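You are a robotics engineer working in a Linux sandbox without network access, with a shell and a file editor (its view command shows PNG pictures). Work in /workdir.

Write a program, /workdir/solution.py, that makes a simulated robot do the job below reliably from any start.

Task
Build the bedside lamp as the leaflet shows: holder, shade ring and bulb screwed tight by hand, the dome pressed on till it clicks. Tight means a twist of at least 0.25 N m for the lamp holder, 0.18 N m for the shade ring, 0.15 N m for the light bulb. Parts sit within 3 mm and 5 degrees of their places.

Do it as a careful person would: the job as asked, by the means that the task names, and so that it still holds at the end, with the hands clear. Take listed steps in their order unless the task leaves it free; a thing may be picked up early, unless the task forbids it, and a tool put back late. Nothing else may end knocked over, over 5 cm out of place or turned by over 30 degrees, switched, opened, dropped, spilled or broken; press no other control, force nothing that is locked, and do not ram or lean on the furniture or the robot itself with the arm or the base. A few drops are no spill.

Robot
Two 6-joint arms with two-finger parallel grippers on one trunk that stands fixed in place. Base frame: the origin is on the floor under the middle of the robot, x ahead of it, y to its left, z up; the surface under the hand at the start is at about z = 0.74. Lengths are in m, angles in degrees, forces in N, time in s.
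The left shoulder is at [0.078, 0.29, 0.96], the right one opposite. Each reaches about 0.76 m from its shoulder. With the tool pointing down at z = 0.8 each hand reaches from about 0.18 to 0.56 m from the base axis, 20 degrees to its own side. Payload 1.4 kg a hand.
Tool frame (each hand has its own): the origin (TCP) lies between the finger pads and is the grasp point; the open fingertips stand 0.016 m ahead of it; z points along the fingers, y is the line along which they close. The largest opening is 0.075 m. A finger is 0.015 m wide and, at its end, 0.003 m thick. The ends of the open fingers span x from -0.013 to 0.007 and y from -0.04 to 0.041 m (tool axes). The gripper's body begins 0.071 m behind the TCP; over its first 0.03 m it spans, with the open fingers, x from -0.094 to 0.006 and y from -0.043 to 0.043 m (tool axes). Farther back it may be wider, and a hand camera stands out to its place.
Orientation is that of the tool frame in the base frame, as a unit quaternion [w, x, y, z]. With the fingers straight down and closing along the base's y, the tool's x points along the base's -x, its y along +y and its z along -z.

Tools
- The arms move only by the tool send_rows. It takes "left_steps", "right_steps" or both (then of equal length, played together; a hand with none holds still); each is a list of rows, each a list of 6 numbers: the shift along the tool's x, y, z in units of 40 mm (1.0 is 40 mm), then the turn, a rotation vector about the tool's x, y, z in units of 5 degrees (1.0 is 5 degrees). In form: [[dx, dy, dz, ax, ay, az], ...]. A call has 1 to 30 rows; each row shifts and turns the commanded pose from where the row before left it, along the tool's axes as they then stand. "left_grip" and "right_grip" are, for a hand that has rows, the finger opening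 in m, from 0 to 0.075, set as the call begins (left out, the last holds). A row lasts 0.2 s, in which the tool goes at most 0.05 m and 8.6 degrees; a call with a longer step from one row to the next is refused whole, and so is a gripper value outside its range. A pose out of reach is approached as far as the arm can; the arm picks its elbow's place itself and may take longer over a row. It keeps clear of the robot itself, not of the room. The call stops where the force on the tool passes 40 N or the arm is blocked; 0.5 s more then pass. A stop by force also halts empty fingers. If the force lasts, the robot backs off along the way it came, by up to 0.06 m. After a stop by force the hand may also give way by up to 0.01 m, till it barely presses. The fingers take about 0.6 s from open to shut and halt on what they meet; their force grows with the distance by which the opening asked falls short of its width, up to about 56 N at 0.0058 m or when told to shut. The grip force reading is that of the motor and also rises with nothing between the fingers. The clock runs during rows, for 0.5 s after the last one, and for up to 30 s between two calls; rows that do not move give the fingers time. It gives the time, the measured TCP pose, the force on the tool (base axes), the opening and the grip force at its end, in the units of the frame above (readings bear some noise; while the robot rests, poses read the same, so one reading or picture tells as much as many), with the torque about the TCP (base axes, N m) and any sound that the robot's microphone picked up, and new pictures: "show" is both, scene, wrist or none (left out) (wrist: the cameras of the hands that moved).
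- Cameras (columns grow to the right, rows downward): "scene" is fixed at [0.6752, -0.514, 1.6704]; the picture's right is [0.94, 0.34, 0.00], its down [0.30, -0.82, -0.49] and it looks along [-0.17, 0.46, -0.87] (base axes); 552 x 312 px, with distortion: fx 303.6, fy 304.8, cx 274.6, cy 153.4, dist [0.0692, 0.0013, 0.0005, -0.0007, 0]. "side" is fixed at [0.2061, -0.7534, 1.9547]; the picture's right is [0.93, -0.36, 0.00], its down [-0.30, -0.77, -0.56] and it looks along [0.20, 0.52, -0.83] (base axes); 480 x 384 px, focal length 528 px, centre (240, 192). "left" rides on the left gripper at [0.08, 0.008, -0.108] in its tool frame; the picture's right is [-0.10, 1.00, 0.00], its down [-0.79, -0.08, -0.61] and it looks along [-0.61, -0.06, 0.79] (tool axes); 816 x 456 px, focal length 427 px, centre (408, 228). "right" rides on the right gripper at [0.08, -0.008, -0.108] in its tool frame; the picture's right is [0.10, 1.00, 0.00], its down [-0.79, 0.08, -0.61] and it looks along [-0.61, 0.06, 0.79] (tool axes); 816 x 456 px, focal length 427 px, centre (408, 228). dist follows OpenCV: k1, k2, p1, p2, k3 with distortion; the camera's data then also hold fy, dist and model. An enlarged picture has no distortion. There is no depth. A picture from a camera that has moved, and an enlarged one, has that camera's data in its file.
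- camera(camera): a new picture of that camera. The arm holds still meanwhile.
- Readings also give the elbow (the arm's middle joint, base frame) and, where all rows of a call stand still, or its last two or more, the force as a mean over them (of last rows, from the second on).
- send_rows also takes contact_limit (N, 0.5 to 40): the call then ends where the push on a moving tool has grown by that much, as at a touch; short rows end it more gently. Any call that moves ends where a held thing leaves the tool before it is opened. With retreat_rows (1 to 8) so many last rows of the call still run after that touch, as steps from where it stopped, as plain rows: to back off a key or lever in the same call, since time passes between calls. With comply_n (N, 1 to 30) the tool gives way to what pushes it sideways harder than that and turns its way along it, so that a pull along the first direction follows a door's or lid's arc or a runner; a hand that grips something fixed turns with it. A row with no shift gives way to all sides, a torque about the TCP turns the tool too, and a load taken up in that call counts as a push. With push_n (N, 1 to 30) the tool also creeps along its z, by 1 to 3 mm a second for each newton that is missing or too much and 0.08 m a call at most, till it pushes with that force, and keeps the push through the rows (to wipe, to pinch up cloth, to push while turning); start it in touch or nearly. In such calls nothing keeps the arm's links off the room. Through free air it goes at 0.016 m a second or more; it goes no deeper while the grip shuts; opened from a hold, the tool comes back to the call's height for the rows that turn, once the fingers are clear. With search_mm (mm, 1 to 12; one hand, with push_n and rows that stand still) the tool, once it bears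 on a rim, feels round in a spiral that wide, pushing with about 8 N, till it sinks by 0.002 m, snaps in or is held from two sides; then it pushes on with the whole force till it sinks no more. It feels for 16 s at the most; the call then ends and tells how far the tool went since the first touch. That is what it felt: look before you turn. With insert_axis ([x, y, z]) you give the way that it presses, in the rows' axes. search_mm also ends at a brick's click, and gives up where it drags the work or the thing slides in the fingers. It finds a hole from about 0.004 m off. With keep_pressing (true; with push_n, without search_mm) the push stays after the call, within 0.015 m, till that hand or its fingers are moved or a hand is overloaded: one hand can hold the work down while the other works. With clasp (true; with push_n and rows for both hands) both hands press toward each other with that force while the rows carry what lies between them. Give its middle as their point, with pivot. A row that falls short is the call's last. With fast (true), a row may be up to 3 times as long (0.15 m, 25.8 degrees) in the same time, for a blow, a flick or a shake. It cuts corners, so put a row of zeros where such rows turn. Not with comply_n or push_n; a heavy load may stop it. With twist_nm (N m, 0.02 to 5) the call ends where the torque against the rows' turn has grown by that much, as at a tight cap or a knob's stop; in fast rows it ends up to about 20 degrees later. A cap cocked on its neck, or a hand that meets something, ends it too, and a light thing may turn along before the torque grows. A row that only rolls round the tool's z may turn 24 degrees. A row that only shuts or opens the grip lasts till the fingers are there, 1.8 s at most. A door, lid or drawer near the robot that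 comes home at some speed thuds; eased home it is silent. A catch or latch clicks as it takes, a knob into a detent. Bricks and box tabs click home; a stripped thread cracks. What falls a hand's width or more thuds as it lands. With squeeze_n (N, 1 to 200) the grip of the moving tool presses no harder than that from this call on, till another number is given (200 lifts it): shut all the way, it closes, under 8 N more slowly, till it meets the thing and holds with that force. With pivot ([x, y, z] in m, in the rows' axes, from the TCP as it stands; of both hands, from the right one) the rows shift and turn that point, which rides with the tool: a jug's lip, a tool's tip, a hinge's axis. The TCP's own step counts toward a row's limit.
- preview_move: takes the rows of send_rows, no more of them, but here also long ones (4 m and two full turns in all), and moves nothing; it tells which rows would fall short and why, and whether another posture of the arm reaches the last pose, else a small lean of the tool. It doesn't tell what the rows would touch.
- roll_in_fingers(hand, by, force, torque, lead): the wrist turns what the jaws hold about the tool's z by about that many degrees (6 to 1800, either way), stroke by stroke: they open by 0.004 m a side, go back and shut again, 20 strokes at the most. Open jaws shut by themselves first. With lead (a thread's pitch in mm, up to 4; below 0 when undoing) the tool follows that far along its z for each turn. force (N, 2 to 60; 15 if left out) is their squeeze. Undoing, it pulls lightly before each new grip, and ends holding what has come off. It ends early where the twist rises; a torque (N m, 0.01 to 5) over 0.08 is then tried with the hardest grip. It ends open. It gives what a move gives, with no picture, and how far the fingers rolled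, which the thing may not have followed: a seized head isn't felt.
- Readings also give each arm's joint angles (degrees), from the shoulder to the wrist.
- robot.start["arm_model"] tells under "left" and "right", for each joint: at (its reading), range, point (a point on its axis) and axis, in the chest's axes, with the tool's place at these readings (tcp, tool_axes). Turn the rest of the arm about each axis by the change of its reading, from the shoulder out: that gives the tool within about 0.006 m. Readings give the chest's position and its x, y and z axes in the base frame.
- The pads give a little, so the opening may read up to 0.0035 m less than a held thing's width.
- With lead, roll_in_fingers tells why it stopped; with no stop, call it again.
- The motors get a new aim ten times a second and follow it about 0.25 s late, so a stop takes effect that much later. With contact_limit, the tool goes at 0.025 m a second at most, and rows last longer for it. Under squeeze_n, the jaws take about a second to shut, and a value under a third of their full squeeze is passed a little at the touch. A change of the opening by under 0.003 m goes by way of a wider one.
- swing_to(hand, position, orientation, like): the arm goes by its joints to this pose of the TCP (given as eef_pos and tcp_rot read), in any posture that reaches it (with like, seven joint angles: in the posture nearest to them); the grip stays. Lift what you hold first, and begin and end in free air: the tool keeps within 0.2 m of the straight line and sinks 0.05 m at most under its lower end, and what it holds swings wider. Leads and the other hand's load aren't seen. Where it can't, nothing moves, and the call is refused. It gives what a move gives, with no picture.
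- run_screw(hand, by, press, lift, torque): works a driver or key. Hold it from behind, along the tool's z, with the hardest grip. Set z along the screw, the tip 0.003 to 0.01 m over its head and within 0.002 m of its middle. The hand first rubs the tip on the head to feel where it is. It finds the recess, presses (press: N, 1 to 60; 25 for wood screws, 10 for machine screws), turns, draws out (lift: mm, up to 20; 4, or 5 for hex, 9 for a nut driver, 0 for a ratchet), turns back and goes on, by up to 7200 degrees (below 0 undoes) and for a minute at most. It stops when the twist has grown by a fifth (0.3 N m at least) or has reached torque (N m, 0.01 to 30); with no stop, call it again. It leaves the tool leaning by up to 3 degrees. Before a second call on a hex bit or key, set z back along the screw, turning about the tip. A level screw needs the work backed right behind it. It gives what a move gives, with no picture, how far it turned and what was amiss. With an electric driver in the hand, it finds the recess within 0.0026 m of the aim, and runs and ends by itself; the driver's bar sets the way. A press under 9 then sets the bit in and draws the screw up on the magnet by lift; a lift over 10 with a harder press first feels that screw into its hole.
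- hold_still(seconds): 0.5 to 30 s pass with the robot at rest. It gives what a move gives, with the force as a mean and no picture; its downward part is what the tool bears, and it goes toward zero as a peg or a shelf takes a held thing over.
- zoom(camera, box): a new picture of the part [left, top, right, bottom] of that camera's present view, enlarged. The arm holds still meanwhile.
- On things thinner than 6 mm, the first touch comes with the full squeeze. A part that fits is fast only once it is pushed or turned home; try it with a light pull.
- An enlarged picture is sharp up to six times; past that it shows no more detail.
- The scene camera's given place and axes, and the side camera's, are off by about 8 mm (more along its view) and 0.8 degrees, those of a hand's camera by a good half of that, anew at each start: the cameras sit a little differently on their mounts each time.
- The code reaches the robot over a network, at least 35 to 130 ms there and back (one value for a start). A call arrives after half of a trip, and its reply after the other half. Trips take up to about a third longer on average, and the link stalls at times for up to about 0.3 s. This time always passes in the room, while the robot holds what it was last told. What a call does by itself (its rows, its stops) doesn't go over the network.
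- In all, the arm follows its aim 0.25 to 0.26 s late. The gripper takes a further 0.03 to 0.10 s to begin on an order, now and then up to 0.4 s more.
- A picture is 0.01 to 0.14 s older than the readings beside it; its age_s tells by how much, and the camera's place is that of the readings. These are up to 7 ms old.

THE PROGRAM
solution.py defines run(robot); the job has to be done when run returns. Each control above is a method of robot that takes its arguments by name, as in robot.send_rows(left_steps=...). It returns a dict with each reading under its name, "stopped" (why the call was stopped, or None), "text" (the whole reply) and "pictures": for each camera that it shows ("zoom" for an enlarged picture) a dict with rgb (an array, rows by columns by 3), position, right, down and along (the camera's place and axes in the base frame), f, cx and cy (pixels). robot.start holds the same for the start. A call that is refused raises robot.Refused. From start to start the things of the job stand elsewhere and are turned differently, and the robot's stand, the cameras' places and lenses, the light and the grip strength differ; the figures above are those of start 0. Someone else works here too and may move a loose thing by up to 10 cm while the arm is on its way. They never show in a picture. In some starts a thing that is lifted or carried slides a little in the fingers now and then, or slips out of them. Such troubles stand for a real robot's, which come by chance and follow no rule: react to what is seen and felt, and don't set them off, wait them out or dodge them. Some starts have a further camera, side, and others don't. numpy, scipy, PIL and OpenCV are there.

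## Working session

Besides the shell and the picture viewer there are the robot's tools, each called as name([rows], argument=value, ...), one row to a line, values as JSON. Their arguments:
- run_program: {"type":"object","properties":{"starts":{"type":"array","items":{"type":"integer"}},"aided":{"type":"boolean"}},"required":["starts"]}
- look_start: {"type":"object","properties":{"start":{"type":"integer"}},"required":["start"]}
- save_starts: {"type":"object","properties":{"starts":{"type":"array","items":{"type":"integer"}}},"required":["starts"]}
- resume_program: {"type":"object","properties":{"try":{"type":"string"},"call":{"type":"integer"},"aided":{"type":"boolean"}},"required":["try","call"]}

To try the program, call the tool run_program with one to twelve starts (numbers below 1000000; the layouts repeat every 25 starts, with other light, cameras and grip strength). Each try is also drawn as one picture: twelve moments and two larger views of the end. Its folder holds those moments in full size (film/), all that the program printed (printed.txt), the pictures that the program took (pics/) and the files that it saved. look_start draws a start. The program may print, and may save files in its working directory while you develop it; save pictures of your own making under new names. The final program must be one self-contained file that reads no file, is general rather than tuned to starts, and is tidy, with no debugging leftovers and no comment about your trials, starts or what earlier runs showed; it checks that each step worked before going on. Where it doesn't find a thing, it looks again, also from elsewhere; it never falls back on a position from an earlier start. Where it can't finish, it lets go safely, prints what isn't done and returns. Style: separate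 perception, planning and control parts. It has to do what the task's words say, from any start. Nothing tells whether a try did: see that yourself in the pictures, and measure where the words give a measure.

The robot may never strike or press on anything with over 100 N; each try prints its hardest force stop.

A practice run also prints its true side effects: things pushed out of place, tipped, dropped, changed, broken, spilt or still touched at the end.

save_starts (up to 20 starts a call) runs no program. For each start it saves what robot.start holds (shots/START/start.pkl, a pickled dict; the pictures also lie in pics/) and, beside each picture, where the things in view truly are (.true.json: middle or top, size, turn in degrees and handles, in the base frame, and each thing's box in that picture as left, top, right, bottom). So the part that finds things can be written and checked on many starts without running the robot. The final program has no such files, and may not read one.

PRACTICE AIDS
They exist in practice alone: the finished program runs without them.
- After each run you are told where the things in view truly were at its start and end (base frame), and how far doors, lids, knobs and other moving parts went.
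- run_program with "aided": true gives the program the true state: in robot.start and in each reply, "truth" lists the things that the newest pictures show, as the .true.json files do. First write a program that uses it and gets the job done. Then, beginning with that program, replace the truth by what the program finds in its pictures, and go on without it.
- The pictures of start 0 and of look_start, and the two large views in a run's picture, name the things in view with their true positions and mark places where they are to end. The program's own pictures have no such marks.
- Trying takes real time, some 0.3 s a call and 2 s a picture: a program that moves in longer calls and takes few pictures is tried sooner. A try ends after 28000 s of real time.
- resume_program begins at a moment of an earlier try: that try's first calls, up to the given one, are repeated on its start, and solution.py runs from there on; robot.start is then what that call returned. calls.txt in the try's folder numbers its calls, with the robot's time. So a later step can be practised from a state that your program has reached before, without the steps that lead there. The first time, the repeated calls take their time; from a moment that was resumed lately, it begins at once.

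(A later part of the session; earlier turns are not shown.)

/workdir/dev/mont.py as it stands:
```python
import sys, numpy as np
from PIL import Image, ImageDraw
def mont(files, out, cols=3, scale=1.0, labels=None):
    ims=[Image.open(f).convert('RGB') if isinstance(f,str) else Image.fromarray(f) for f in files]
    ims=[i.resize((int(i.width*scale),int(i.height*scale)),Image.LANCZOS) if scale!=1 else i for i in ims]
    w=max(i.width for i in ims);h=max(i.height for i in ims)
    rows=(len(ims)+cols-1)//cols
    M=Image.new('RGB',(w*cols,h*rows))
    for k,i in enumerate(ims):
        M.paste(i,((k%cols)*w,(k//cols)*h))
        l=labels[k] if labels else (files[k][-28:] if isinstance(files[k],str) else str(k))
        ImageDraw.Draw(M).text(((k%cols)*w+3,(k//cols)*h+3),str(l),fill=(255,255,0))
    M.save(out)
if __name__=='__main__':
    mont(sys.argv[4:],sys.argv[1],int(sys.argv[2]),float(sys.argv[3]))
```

run_program(starts=[0], aided=true)

```text
start 0: the program ran to its end; ended at 1 s after 3 calls; force stops 0; side effects: none; picture: runs/003_start0/film.png
truly, at the start (base frame, m): lamp foot middle [0.622, 0.121, 0.811], turned 14.0 degrees; foot cover middle [0.36, 0.1, 0.757], turned 83.0 degrees; brass collar middle [0.552, 0.283, 0.745], turned -154.0 degrees; wooden sleeve middle [0.516, 0.233, 0.76], turned 163.0 degrees; green bead middle [0.494, 0.093, 0.752], turned 42.0 degrees; brass collar middle [0.597, 0.344, 0.745], turned -72.0 degrees; dark spacer middle [0.328, -0.015, 0.745], turned 16.0 degrees; lamp shade middle [0.644, -0.146, 0.76], turned -93.0 degrees; lamp holder middle [0.339, -0.125, 0.762], turned -37.0 degrees; shade ring middle [0.494, -0.125, 0.748], turned -123.0 degrees; light bulb middle [0.451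, -0.297, 0.778], turned 32.0 degrees; opal dome middle [0.621, -0.361, 0.778], turned 13.0 degrees; bulb stand middle [0.345, -0.22, 0.751], turned -90.0 degrees
truly, at the end (base frame, m): lamp foot middle [0.622, 0.121, 0.811], turned 14.0 degrees; foot cover middle [0.36, 0.1, 0.757], turned 83.0 degrees; brass collar middle [0.552, 0.283, 0.745], turned -154.0 degrees; wooden sleeve middle [0.516, 0.233, 0.76], turned 163.0 degrees; green bead middle [0.494, 0.093, 0.752], turned 42.0 degrees; brass collar middle [0.597, 0.344, 0.745], turned -72.0 degrees; dark spacer middle [0.328, -0.015, 0.745], turned 16.0 degrees; lamp shade middle [0.644, -0.146, 0.76], turned -93.0 degrees; lamp holder middle [0.339, -0.125, 0.762], turned -37.0 degrees; shade ring middle [0.494, -0.125, 0.748], turned -123.0 degrees; light bulb middle [0.451, -0.297, 0.778], turned 32.0 degrees; opal dome middle [0.621, -0.361, 0.778], turned 13.0 degrees; bulb stand middle [0.345, -0.22, 0.751], turned -90.0 degrees
['stopped', 'text', 'clock', 'left_eef_pos', 'left_tcp_rot', 'left_wrist_force', 'left_wrist_torque', 'left_finger_gap', 'left_grip_force', 'left_joint angles', 'left_elbow', 'right_eef_pos', 'right_tcp_rot', 'right_wrist_force', 'right_wrist_torque', 'right_finger_gap', 'right_grip_force', 'right_joint angles', 'right_elbow', 'chest position', 'chest axes', 'truth', 'pictures', 'arm_model']
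['Refused', 'start']
scene [ 0.6752 -0.514   1.6704]
side [ 0.2061 -0.7534  1.9547]
1.92 times; it has an f, cx and cy of its own
{'position': array([ 0.2061, -0.7534,  1.9547]), 'right': array([ 0.9315, -0.3636,  0.    ]), 'down': array([-0.3009, -0.7707, -0.5617]), 'along': array([ 0.2043,  0.5233, -0.8273]), 'f': 1012.8, 'cx': 19.2, 'cy': 330.2, 'age_s': 0.109} (384, 480, 3)
clock: 1.2
left_eef_pos: [0.3016, 0.143, 0.9624]
left_tcp_rot: [0.0, 0.002, 1.0, -0.007]
left_wrist_force: [0.4, 0.5, -0.7]
left_wrist_torque: [-0.01, -0.02, -0.01]
left_finger_gap: 0.0752
left_grip_force: 0.0
left_joint angles: [28.5, 11.5, 0.0, 95.9, 72.2, 89.3, 28.3]
left_elbow: [0.1227, 0.2656, 1.2183]
right_eef_pos: [0.3094, -0.1197, 0.9967]
right_tcp_rot: [-0.049, -0.002, 0.999, 0.005]
right_wrist_force: [-4.4, -0.7, -1.8]
right_wrist_torque: [-0.03, -0.07, -0.06]
right_finger_gap: 0.0752
right_grip_force: 0.0
right_joint angles: [30.1, 20.4, 0.0, 77.8, 86.4, 86.7, 29.6]
right_elbow: [0.156, -0.2428, 1.2065]
right hand out of reach, approached as far as the arm can: row 2 (row 2: joint 4 at its end (1 is at the shoulder); short by 0.013 m and 7.0 degrees)
right joints allow a turn about the tool's z of: [90.0, -150.0]
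chest position: [0.0001, 0.0001, 0.96]
chest axes: [[1.0, 0.0, 0.0], [0.0, 1.0, 0.0], [0.0, 0.0, 1.0]]
1.52 times; it has an f, cx and cy of its own
```

```bash
cd /workdir; ls -R runs | head -40; cat runs/003_start0/calls.txt; python3 dev/mont.py view/a.png 2 1 runs/003_start0/pics/00[1-3]*.png
```

```text
runs:
003_start0

runs/003_start0:
calls.txt
film
film.png
pics
printed.txt
solution.py

runs/003_start0/film:
00_0s.png
01_0s.png
02_0s.png
03_0s.png
04_0s.png
05_0s.png
06_1s.png
07_1s.png
08_1s.png
09_1s.png
10_1s.png
11_1s.png

runs/003_start0/pics:
000_left.json
000_left.png
000_right.json
000_right.png
000_scene.json
000_scene.png
000_side.json
000_side.png
001_zoom.json
001_zoom.png
002_right.json
002_right.png
003_zoom.json
003_zoom.png
1 0.1 s zoom
2 1.2 s send_rows
3 1.3 s zoom
```

View /workdir/view/a.png

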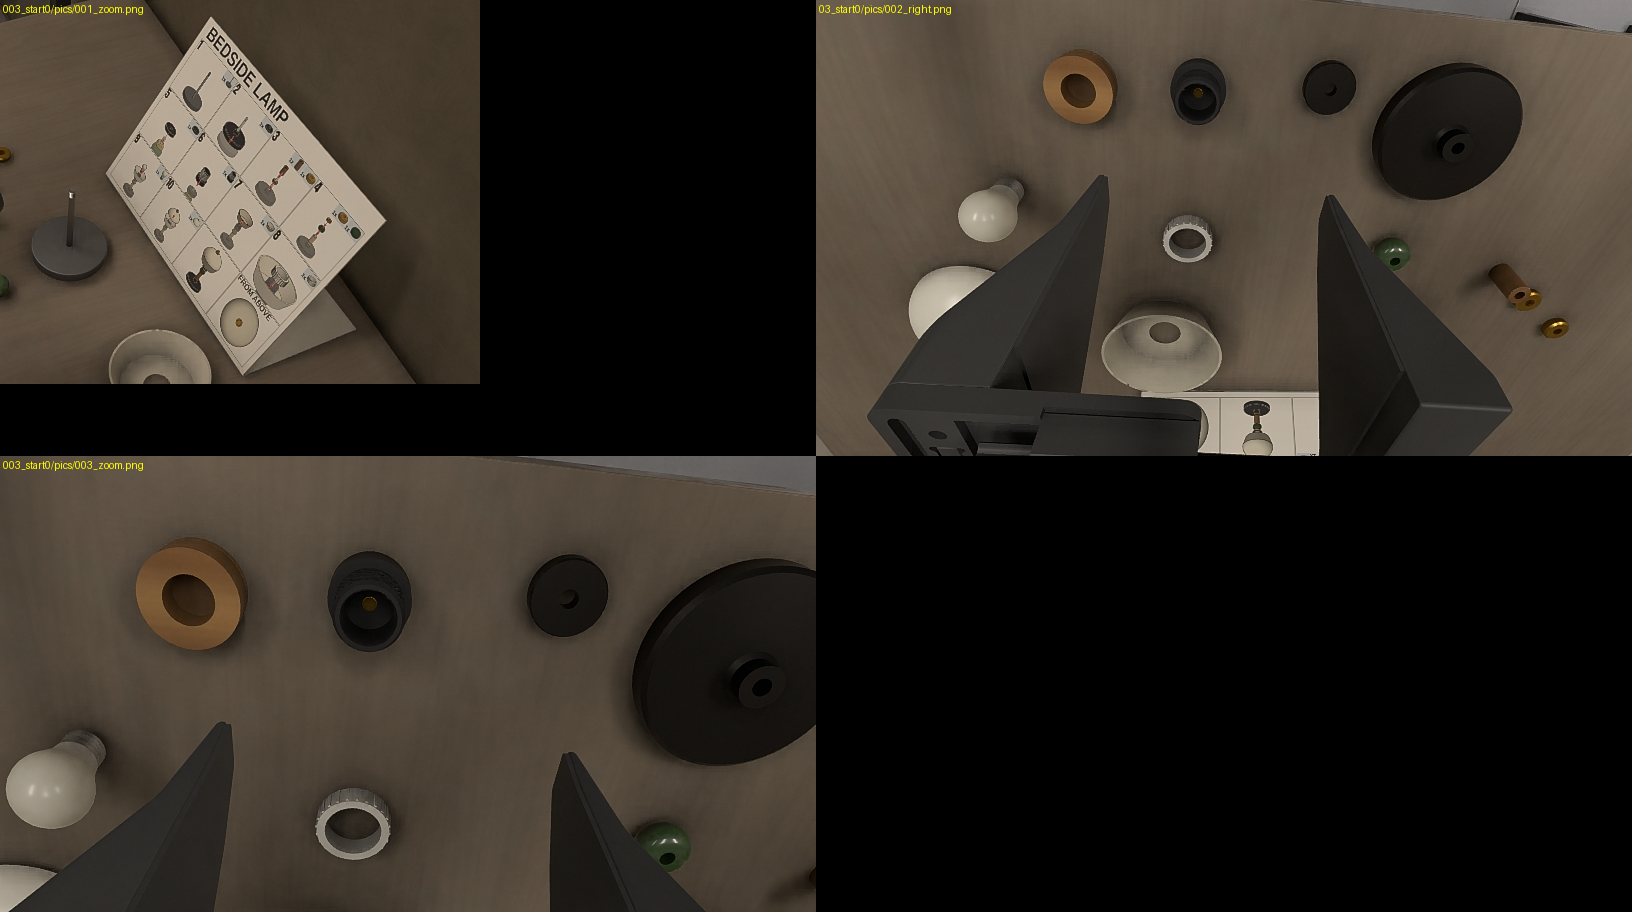

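```bash
cd /workdir; cat > solution.py <<'E'
import numpy as np
def run(robot):
    s=robot.start
    r=robot.send_rows(right_steps=[[-0.1,0,-0.2,0,-1.4,0]]*6,show='wrist')
    print(r['text'])
    for b in ([250,150,566,330],[200,120,420,240],[400,120,620,240],[200,220,420,340],[400,220,620,340]):
        r=robot.zoom(camera='right',box=b)
E

```

```text
(no output)
```

run_program(starts=[0])

```text
start 0: the program ran to its end; ended at 2 s after 6 calls; force stops 0; side effects: none; picture: runs/004_start0/film.png
truly, at the start (base frame, m): lamp foot middle [0.622, 0.121, 0.811], turned 14.0 degrees; foot cover middle [0.36, 0.1, 0.757], turned 83.0 degrees; brass collar middle [0.552, 0.283, 0.745], turned -154.0 degrees; wooden sleeve middle [0.516, 0.233, 0.76], turned 163.0 degrees; green bead middle [0.494, 0.093, 0.752], turned 42.0 degrees; brass collar middle [0.597, 0.344, 0.745], turned -72.0 degrees; dark spacer middle [0.328, -0.015, 0.745], turned 16.0 degrees; lamp shade middle [0.644, -0.146, 0.76], turned -93.0 degrees; lamp holder middle [0.339, -0.125, 0.762], turned -37.0 degrees; shade ring middle [0.494, -0.125, 0.748], turned -123.0 degrees; light bulb middle [0.451, -0.297, 0.778], turned 32.0 degrees; opal dome middle [0.621, -0.361, 0.778], turned 13.0 degrees; bulb stand middle [0.345, -0.22, 0.751], turned -90.0 degrees
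truly, at the end (base frame, m): lamp foot middle [0.622, 0.121, 0.811], turned 14.0 degrees; foot cover middle [0.36, 0.1, 0.757], turned 83.0 degrees; brass collar middle [0.552, 0.283, 0.745], turned -154.0 degrees; wooden sleeve middle [0.516, 0.233, 0.76], turned 163.0 degrees; green bead middle [0.494, 0.093, 0.752], turned 42.0 degrees; brass collar middle [0.597, 0.344, 0.745], turned -72.0 degrees; dark spacer middle [0.328, -0.015, 0.745], turned 16.0 degrees; lamp shade middle [0.644, -0.146, 0.76], turned -93.0 degrees; lamp holder middle [0.339, -0.125, 0.762], turned -37.0 degrees; shade ring middle [0.494, -0.125, 0.748], turned -123.0 degrees; light bulb middle [0.451, -0.297, 0.778], turned 32.0 degrees; opal dome middle [0.621, -0.361, 0.778], turned 13.0 degrees; bulb stand middle [0.345, -0.22, 0.751], turned -90.0 degrees
clock: 1.8
left_eef_pos: [0.3016, 0.143, 0.9624]
left_tcp_rot: [0.0, 0.002, 1.0, -0.007]
left_wrist_force: [0.4, 0.5, -0.7]
left_wrist_torque: [-0.01, -0.02, -0.01]
left_finger_gap: 0.0752
left_grip_force: 0.0
left_joint angles: [28.5, 11.5, 0.0, 95.9, 72.2, 89.3, 28.3]
left_elbow: [0.1227, 0.2656, 1.2183]
right_eef_pos: [0.3122, -0.12, 1.0362]
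right_tcp_rot: [0.333, -0.014, 0.943, 0.01]
right_wrist_force: [0.9, 1.9, 2.6]
right_wrist_torque: [-0.05, 0.04, 0.02]
right_finger_gap: 0.0752
right_grip_force: 0.0
right_joint angles: [44.1, -11.9, 0.0, 107.0, 53.7, 114.5, 35.3]
right_elbow: [0.034, -0.3228, 1.2175]
right joints allow a turn about the tool's z of: [80.0, -160.0]
chest position: [0.0001, 0.0001, 0.96]
chest axes: [[1.0, 0.0, 0.0], [0.0, 1.0, 0.0], [0.0, 0.0, 1.0]]
```

```bash
cd /workdir; python3 - <<'E'
import sys; sys.path.insert(0,'dev')
from mont import mont
import glob, numpy as np
from PIL import Image
f=sorted(glob.glob('runs/004_start0/pics/00[1-9]*.png'))
mont([np.array(Image.open(x).convert('RGB'))[::-1,::-1].copy() for x in f],'view/a.png',2)
E
```

```text
(no output)
```

View /workdir/view/a.png

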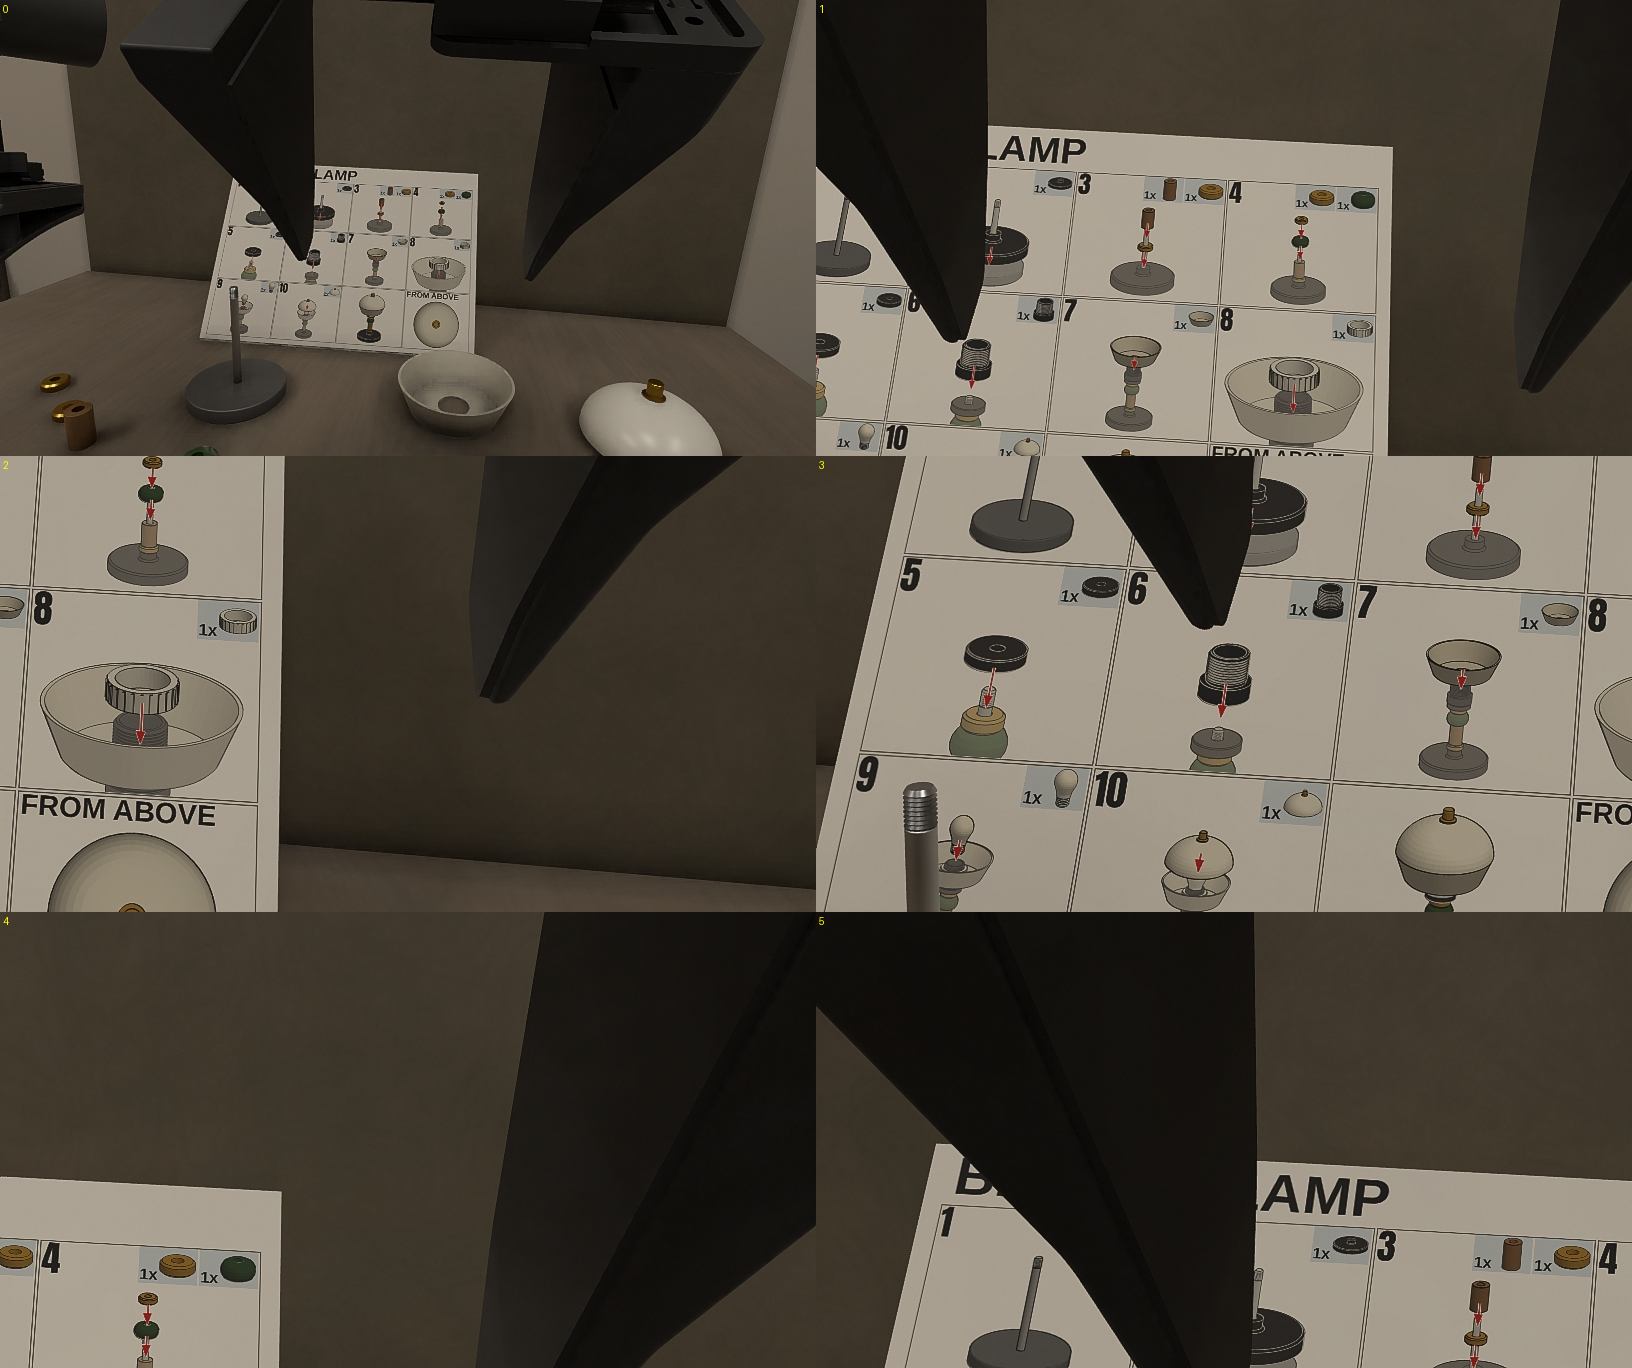

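```bash
cd /workdir; cat > solution.py <<'E'
import numpy as np, cv2
def run(robot):
    s=robot.start
    print(list(s['pictures']))
    for cam in ('scene',):
        p=s['pictures'][cam]
        g=p['rgb'].mean(2)
        e=cv2.Laplacian(cv2.GaussianBlur(g,(0,0),0.8),cv2.CV_64F)
        m=cv2.GaussianBlur(np.minimum(np.abs(e),15)*(cv2.dilate(g,np.ones((5,5)))>0.7*np.percentile(g,98)),(0,0),22)
        v,u=np.unravel_index(m.argmax(),m.shape)
        b=[max(0,u-85),max(0,v-75),min(g.shape[1],u+85),min(g.shape[0],v+75)]
        b=[int(x) for x in b]
        robot.zoom(camera=cam,box=[b[0],b[1],b[2],(b[1]+b[3])//2+15])
E
cat > dev/kin.py <<'E'
import numpy as np, pickle
from scipy.spatial.transform import Rotation as Rot
d=pickle.load(open('/workdir/shots/0/start.pkl','rb'))
for side in('left','right'):
    m=d['arm_model'][side]
    P=np.array(m['point']);A=np.array(m['axis']);q=np.radians(m['at'])
    T=np.array(m['tcp']);R=np.array(m['tool_axes']).T
    # go to zero config
    for i in range(6,-1,-1):
        if i==2: continue
        r=Rot.from_rotvec(-A[i]/np.linalg.norm(A[i])*q[i]).as_matrix()
        T=r@(T-P[i])+P[i];R=r@R
        for j in range(i+1,7):
            P[j]=r@(P[j]-P[i])+P[i];A[j]=r@A[j]
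    print(side);print(np.round(P,4));print(np.round(A,3));print(T.round(4));print(R.round(3))
for s in range(0,40):
    d=pickle.load(open(f'/workdir/shots/{s}/start.pkl','rb'))
    print(s,list(d['pictures']),d['chest position'],d['left_eef_pos'],d['right_eef_pos'],[ (p['rgb'].shape[:2],p['f']) for p in d['pictures'].values()], d['pictures']['scene']['position'])
E
python3 dev/kin.py
```

```text
left
[[ 0.06    0.3    -0.0409]
 [ 0.08    0.3     0.    ]
 [ 0.08    0.3     0.    ]
 [ 0.08    0.2999  0.264 ]
 [ 0.02    0.3     0.509 ]
 [-0.0195  0.3     0.5831]
 [ 0.02    0.2648  0.5831]]
[[ 0.  0. -1.]
 [ 0.  1.  0.]
 [ 0.  0.  0.]
 [ 0.  1. -0.]
 [ 0.  1. -0.]
 [-1.  0.  0.]
 [ 0.  1.  0.]]
[0.064  0.1337 0.583 ]
[[ 1.  0. -0.]
 [-0. -0. -1.]
 [-0.  1. -0.]]
right
[[ 0.06   -0.3    -0.0409]
 [ 0.08   -0.3     0.    ]
 [ 0.08   -0.3     0.    ]
 [ 0.08   -0.3     0.264 ]
 [ 0.02   -0.3     0.509 ]
 [-0.0195 -0.3     0.583 ]
 [ 0.0201 -0.2646  0.583 ]]
[[ 0.  0.  1.]
 [-0.  1.  0.]
 [ 0.  0.  0.]
 [-0.  1.  0.]
 [-0.  1. -0.]
 [ 1.  0.  0.]
 [-0.  1.  0.]]
[ 0.0641 -0.1336  0.583 ]
[[ 1.  0. -0.]
 [ 0.  0.  1.]
 [ 0. -1.  0.]]
0 ['scene', 'right', 'left', 'side'] [0.0001, 0.0001, 0.96] [0.3015, 0.1429, 0.9624] [0.31, -0.1191, 0.9865] [((312, 552), 303.6), ((456, 816), 427.0), ((456, 816), 427.0), ((384, 480), 527.5)] [ 0.6752 -0.514   1.6704]
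1 ['scene', 'right', 'left', 'side'] [0.0, -0.0, 0.9601] [0.3021, 0.1393, 0.9924] [0.2777, -0.4444, 1.0108] [((312, 552), 343.4), ((456, 816), 427.0), ((456, 816), 427.0), ((384, 480), 527.5)] [0.7689 0.3454 1.6856]
2 ['scene', 'right', 'left', 'side'] [-0.0, 0.0001, 0.96] [0.3131, 0.1191, 0.9626] [0.3511, -0.176, 0.9629] [((312, 552), 324.5), ((456, 816), 427.0), ((456, 816), 427.0), ((384, 480), 527.5)] [0.3623 0.6745 1.4945]
3 ['scene', 'right', 'left', 'side'] [0.0, 0.0001, 0.9599] [0.3132, 0.1104, 0.9887] [0.2957, -0.1521, 0.9899] [((312, 552), 331.9), ((456, 816), 427.0), ((456, 816), 427.0), ((384, 480), 442.5)] [-0.0179 -0.8015  1.4273]
4 ['scene', 'right', 'left', 'side'] [-0.0001, -0.0001, 0.96] [0.285, 0.4346, 0.9914] [0.3369, -0.2053, 0.9625] [((312, 552), 416.1), ((456, 816), 427.0), ((456, 816), 427.0), ((384, 480), 460.0)] [-0.0286  0.5921  1.9599]
5 ['scene', 'right', 'left', 'side'] [-0.0001, -0.0001, 0.9601] [0.3459, 0.1939, 0.9629] [0.2658, -0.46, 0.9582] [((312, 552), 324.0), ((456, 816), 427.0), ((456, 816), 427.0), ((384, 480), 527.5)] [0.7462 0.5375 1.5446]
6 ['scene', 'right', 'left', 'side'] [0.0, 0.0001, 0.9599] [0.3072, 0.1252, 0.9625] [0.3082, -0.1238, 0.9626] [((312, 552), 287.5), ((456, 816), 427.0), ((456, 816), 427.0), ((384, 480), 448.2)] [ 0.2117 -0.6888  1.6054]
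7 ['scene', 'right', 'left', 'side'] [-0.0, 0.0001, 0.9599] [0.2527, 0.1009, 1.0189] [0.3132, -0.1156, 0.9867] [((312, 552), 358.8), ((456, 816), 427.0), ((456, 816), 427.0), ((384, 480), 418.6)] [0.2108 0.7694 1.3802]
8 ['scene', 'right', 'left', 'side'] [-0.0001, 0.0001, 0.9598] [0.3224, 0.0914, 0.9629] [0.3082, -0.2458, 0.9993] [((312, 552), 284.1), ((456, 816), 427.0), ((456, 816), 427.0), ((384, 480), 441.8)] [ 0.1269 -0.8045  1.5419]
9 ['scene', 'right', 'left', 'side'] [-0.0, -0.0, 0.9599] [0.2576, 0.0898, 1.0176] [0.3334, -0.2122, 0.9863] [((312, 552), 416.1), ((456, 816), 427.0), ((456, 816), 427.0), ((384, 480), 383.2)] [-0.1538 -1.0185  1.5799]
10 ['scene', 'right', 'left', 'side'] [0.0, -0.0002, 0.9601] [0.3155, 0.1131, 0.9838] [0.2986, -0.1479, 0.962] [((312, 552), 329.3), ((456, 816), 427.0), ((456, 816), 427.0), ((384, 480), 527.5)] [0.6846 0.6333 1.3745]
11 ['scene', 'right', 'left', 'side'] [-0.0, 0.0001, 0.96] [0.3508, 0.1776, 0.9632] [0.2631, -0.4595, 1.0079] [((312, 552), 369.1), ((456, 816), 427.0), ((456, 816), 427.0), ((384, 480), 433.5)] [ 0.5963 -0.7812  1.4987]
12 ['scene', 'right', 'left', 'side'] [0.0, 0.0001, 0.96] [0.2645, 0.0608, 0.9644] [0.2225, -0.5062, 0.9606] [((312, 552), 416.1), ((456, 816), 427.0), ((456, 816), 427.0), ((384, 480), 491.9)] [-0.2184  0.5819  2.1975]
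13 ['scene', 'right', 'left', 'side'] [0.0001, 0.0, 0.96] [0.3097, 0.5382, 0.9606] [0.3017, -0.141, 1.0099] [((312, 552), 309.3), ((456, 816), 427.0), ((456, 816), 427.0), ((384, 480), 527.5)] [ 0.2669 -0.7309  1.5607]
14 ['scene', 'right', 'left', 'side'] [0.0, 0.0, 0.96] [0.3021, 0.1431, 0.9611] [0.2626, -0.4632, 1.0193] [((312, 552), 416.1), ((456, 816), 427.0), ((456, 816), 427.0), ((384, 480), 425.2)] [-0.209   0.5245  1.8341]
15 ['scene', 'right', 'left', 'side'] [0.0, 0.0001, 0.96] [0.2875, 0.1711, 1.0116] [0.2847, -0.4265, 0.9599] [((312, 552), 295.9), ((456, 816), 427.0), ((456, 816), 427.0), ((384, 480), 338.5)] [0.6623 0.3912 1.6144]
16 ['scene', 'right', 'left', 'side'] [-0.0003, 0.0001, 0.9599] [0.3082, 0.1233, 0.9842] [0.2724, -0.4519, 0.9603] [((312, 552), 295.4), ((456, 816), 427.0), ((456, 816), 427.0), ((384, 480), 381.4)] [ 0.2097 -0.5633  1.7047]
17 ['scene', 'right', 'left', 'side'] [-0.0, 0.0, 0.96] [0.2999, 0.1451, 0.9615] [0.3096, -0.1208, 0.9613] [((312, 552), 341.8), ((456, 816), 427.0), ((456, 816), 427.0), ((384, 480), 527.5)] [ 0.9135 -0.8395  1.4268]
18 ['scene', 'right', 'left', 'side'] [-0.0002, 0.0001, 0.9601] [0.3156, 0.2387, 1.0263] [0.2882, -0.4212, 0.9604] [((312, 552), 329.5), ((456, 816), 427.0), ((456, 816), 427.0), ((384, 480), 527.5)] [ 0.6557 -0.8609  1.4439]
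19 ['scene', 'right', 'left', 'side'] [-0.0001, 0.0, 0.9602] [0.2562, 0.0882, 1.0246] [0.243, -0.4851, 0.9607] [((312, 552), 314.6), ((456, 816), 427.0), ((456, 816), 427.0), ((384, 480), 401.9)] [0.6662 0.5175 1.5545]
20 ['scene', 'right', 'left', 'side'] [-0.0001, -0.0, 0.9598] [0.3189, 0.0927, 0.9638] [0.2877, -0.1677, 1.0077] [((312, 552), 343.2), ((456, 816), 427.0), ((456, 816), 427.0), ((384, 480), 527.5)] [ 0.6072 -0.9451  1.5767]
21 ['scene', 'right', 'left', 'side'] [0.0, 0.0, 0.96] [0.3242, 0.0865, 0.9626] [0.3338, -0.2116, 0.9616] [((312, 552), 307.3), ((456, 816), 427.0), ((456, 816), 427.0), ((384, 480), 527.5)] [0.6328 0.3378 1.6092]
22 ['scene', 'right', 'left', 'side'] [0.0002, -0.0001, 0.9599] [0.3117, 0.1141, 0.9631] [0.2969, -0.151, 0.9855] [((312, 552), 416.1), ((456, 816), 427.0), ((456, 816), 427.0), ((384, 480), 527.5)] [ 0.0381 -1.1027  1.7023]
23 ['scene', 'right', 'left', 'side'] [0.0002, -0.0001, 0.9599] [0.2623, 0.4618, 0.9943] [0.3072, -0.1266, 0.9625] [((312, 552), 315.5), ((456, 816), 427.0), ((456, 816), 427.0), ((384, 480), 453.1)] [ 0.3425 -0.8661  1.4474]
24 ['scene', 'right', 'left', 'side'] [0.0, -0.0, 0.96] [0.3171, 0.1103, 0.9622] [0.2924, -0.1599, 0.9839] [((312, 552), 394.4), ((456, 816), 427.0), ((456, 816), 427.0), ((384, 480), 527.5)] [ 0.1342 -0.8927  1.4666]
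25 ['scene', 'right', 'left', 'side'] [0.0001, 0.0, 0.9599] [0.3516, 0.1832, 0.9631] [0.2794, -0.4334, 0.9585] [((312, 552), 416.1), ((456, 816), 427.0), ((456, 816), 427.0), ((384, 480), 420.7)] [0.2914 0.7064 1.4495]
26 ['scene', 'right', 'left', 'side'] [-0.0, 0.0, 0.96] [0.3047, 0.1304, 0.9632] [0.2757, -0.4427, 0.9894] [((312, 552), 334.7), ((456, 816), 427.0), ((456, 816), 427.0), ((384, 480), 527.5)] [0.8006 0.5656 1.4879]
27 ['scene', 'right', 'left', 'side'] [-0.0002, 0.0, 0.96] [0.2568, 0.0899, 1.0198] [0.3121, -0.1109, 0.9629] [((312, 552), 416.1), ((456, 816), 427.0), ((456, 816), 427.0), ((384, 480), 527.5)] [-0.5096  0.9806  1.9149]
28 ['scene', 'right', 'left', 'side'] [-0.0004, -0.0001, 0.96] [0.3203, 0.0862, 0.9634] [0.3449, -0.189, 0.9624] [((312, 552), 326.9), ((456, 816), 427.0), ((456, 816), 427.0), ((384, 480), 434.8)] [0.8049 0.4956 1.4164]
29 ['scene', 'right', 'left', 'side'] [0.0, -0.0, 0.96] [0.3133, 0.1222, 0.9624] [0.292, -0.5548, 0.963] [((312, 552), 387.7), ((456, 816), 427.0), ((456, 816), 427.0), ((384, 480), 477.3)] [ 0.9353 -0.6331  1.5835]
30 ['scene', 'right', 'left', 'side'] [0.0001, 0.0001, 0.96] [0.2606, 0.467, 0.959] [0.2634, -0.4577, 0.9591] [((312, 552), 404.4), ((456, 816), 427.0), ((456, 816), 427.0), ((384, 480), 466.4)] [0.344  0.779  1.4942]
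31 ['scene', 'right', 'left', 'side'] [-0.0001, 0.0002, 0.9601] [0.2551, 0.0919, 0.995] [0.307, -0.1266, 1.0053] [((312, 552), 416.1), ((456, 816), 427.0), ((456, 816), 427.0), ((384, 480), 527.5)] [-0.1686 -1.3301  1.9038]
32 ['scene', 'right', 'left', 'side'] [0.0, -0.0002, 0.96] [0.294, 0.1573, 0.9853] [0.3078, -0.1236, 0.9621] [((312, 552), 370.6), ((456, 816), 427.0), ((456, 816), 427.0), ((384, 480), 416.3)] [ 0.814  -0.5393  1.563 ]
33 ['scene', 'right', 'left', 'side'] [-0.0001, -0.0002, 0.96] [0.3164, 0.0977, 0.9636] [0.2881, -0.1683, 1.0228] [((312, 552), 270.0), ((456, 816), 427.0), ((456, 816), 427.0), ((384, 480), 527.5)] [ 0.2408 -0.7094  1.674 ]
34 ['scene', 'right', 'left', 'side'] [0.0, -0.0001, 0.9599] [0.3218, 0.0895, 0.9629] [0.331, -0.2146, 0.9627] [((312, 552), 300.7), ((456, 816), 427.0), ((456, 816), 427.0), ((384, 480), 527.5)] [0.5878 0.4941 1.5684]
35 ['scene', 'right', 'left', 'side'] [0.0001, -0.0, 0.9599] [0.2789, 0.4426, 1.0153] [0.2464, -0.4812, 0.9602] [((312, 552), 415.0), ((456, 816), 427.0), ((456, 816), 427.0), ((384, 480), 397.3)] [0.1329 0.6203 2.0372]
36 ['scene', 'right', 'left', 'side'] [-0.0, 0.0001, 0.9602] [0.3014, 0.1465, 0.9976] [0.2992, -0.1457, 0.9628] [((312, 552), 416.1), ((456, 816), 427.0), ((456, 816), 427.0), ((384, 480), 422.3)] [0.312  0.6736 1.9502]
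37 ['scene', 'right', 'left', 'side'] [-0.0, -0.0001, 0.96] [0.2918, 0.41, 0.9576] [0.359, -0.3068, 0.9622] [((312, 552), 410.6), ((456, 816), 427.0), ((456, 816), 427.0), ((384, 480), 518.7)] [0.1961 0.4578 1.6754]
38 ['scene', 'right', 'left', 'side'] [-0.0001, 0.0002, 0.96] [0.2956, 0.1521, 1.0265] [0.2735, -0.4481, 1.0109] [((312, 552), 293.2), ((456, 816), 427.0), ((456, 816), 427.0), ((384, 480), 500.0)] [ 0.2807 -0.6251  1.6572]
39 ['scene', 'right', 'left', 'side'] [-0.0001, -0.0001, 0.9601] [0.3116, 0.1193, 0.9835] [0.3011, -0.1426, 0.9928] [((312, 552), 416.1), ((456, 816), 427.0), ((456, 816), 427.0), ((384, 480), 432.9)] [-0.0937  0.4352  1.9602]
```

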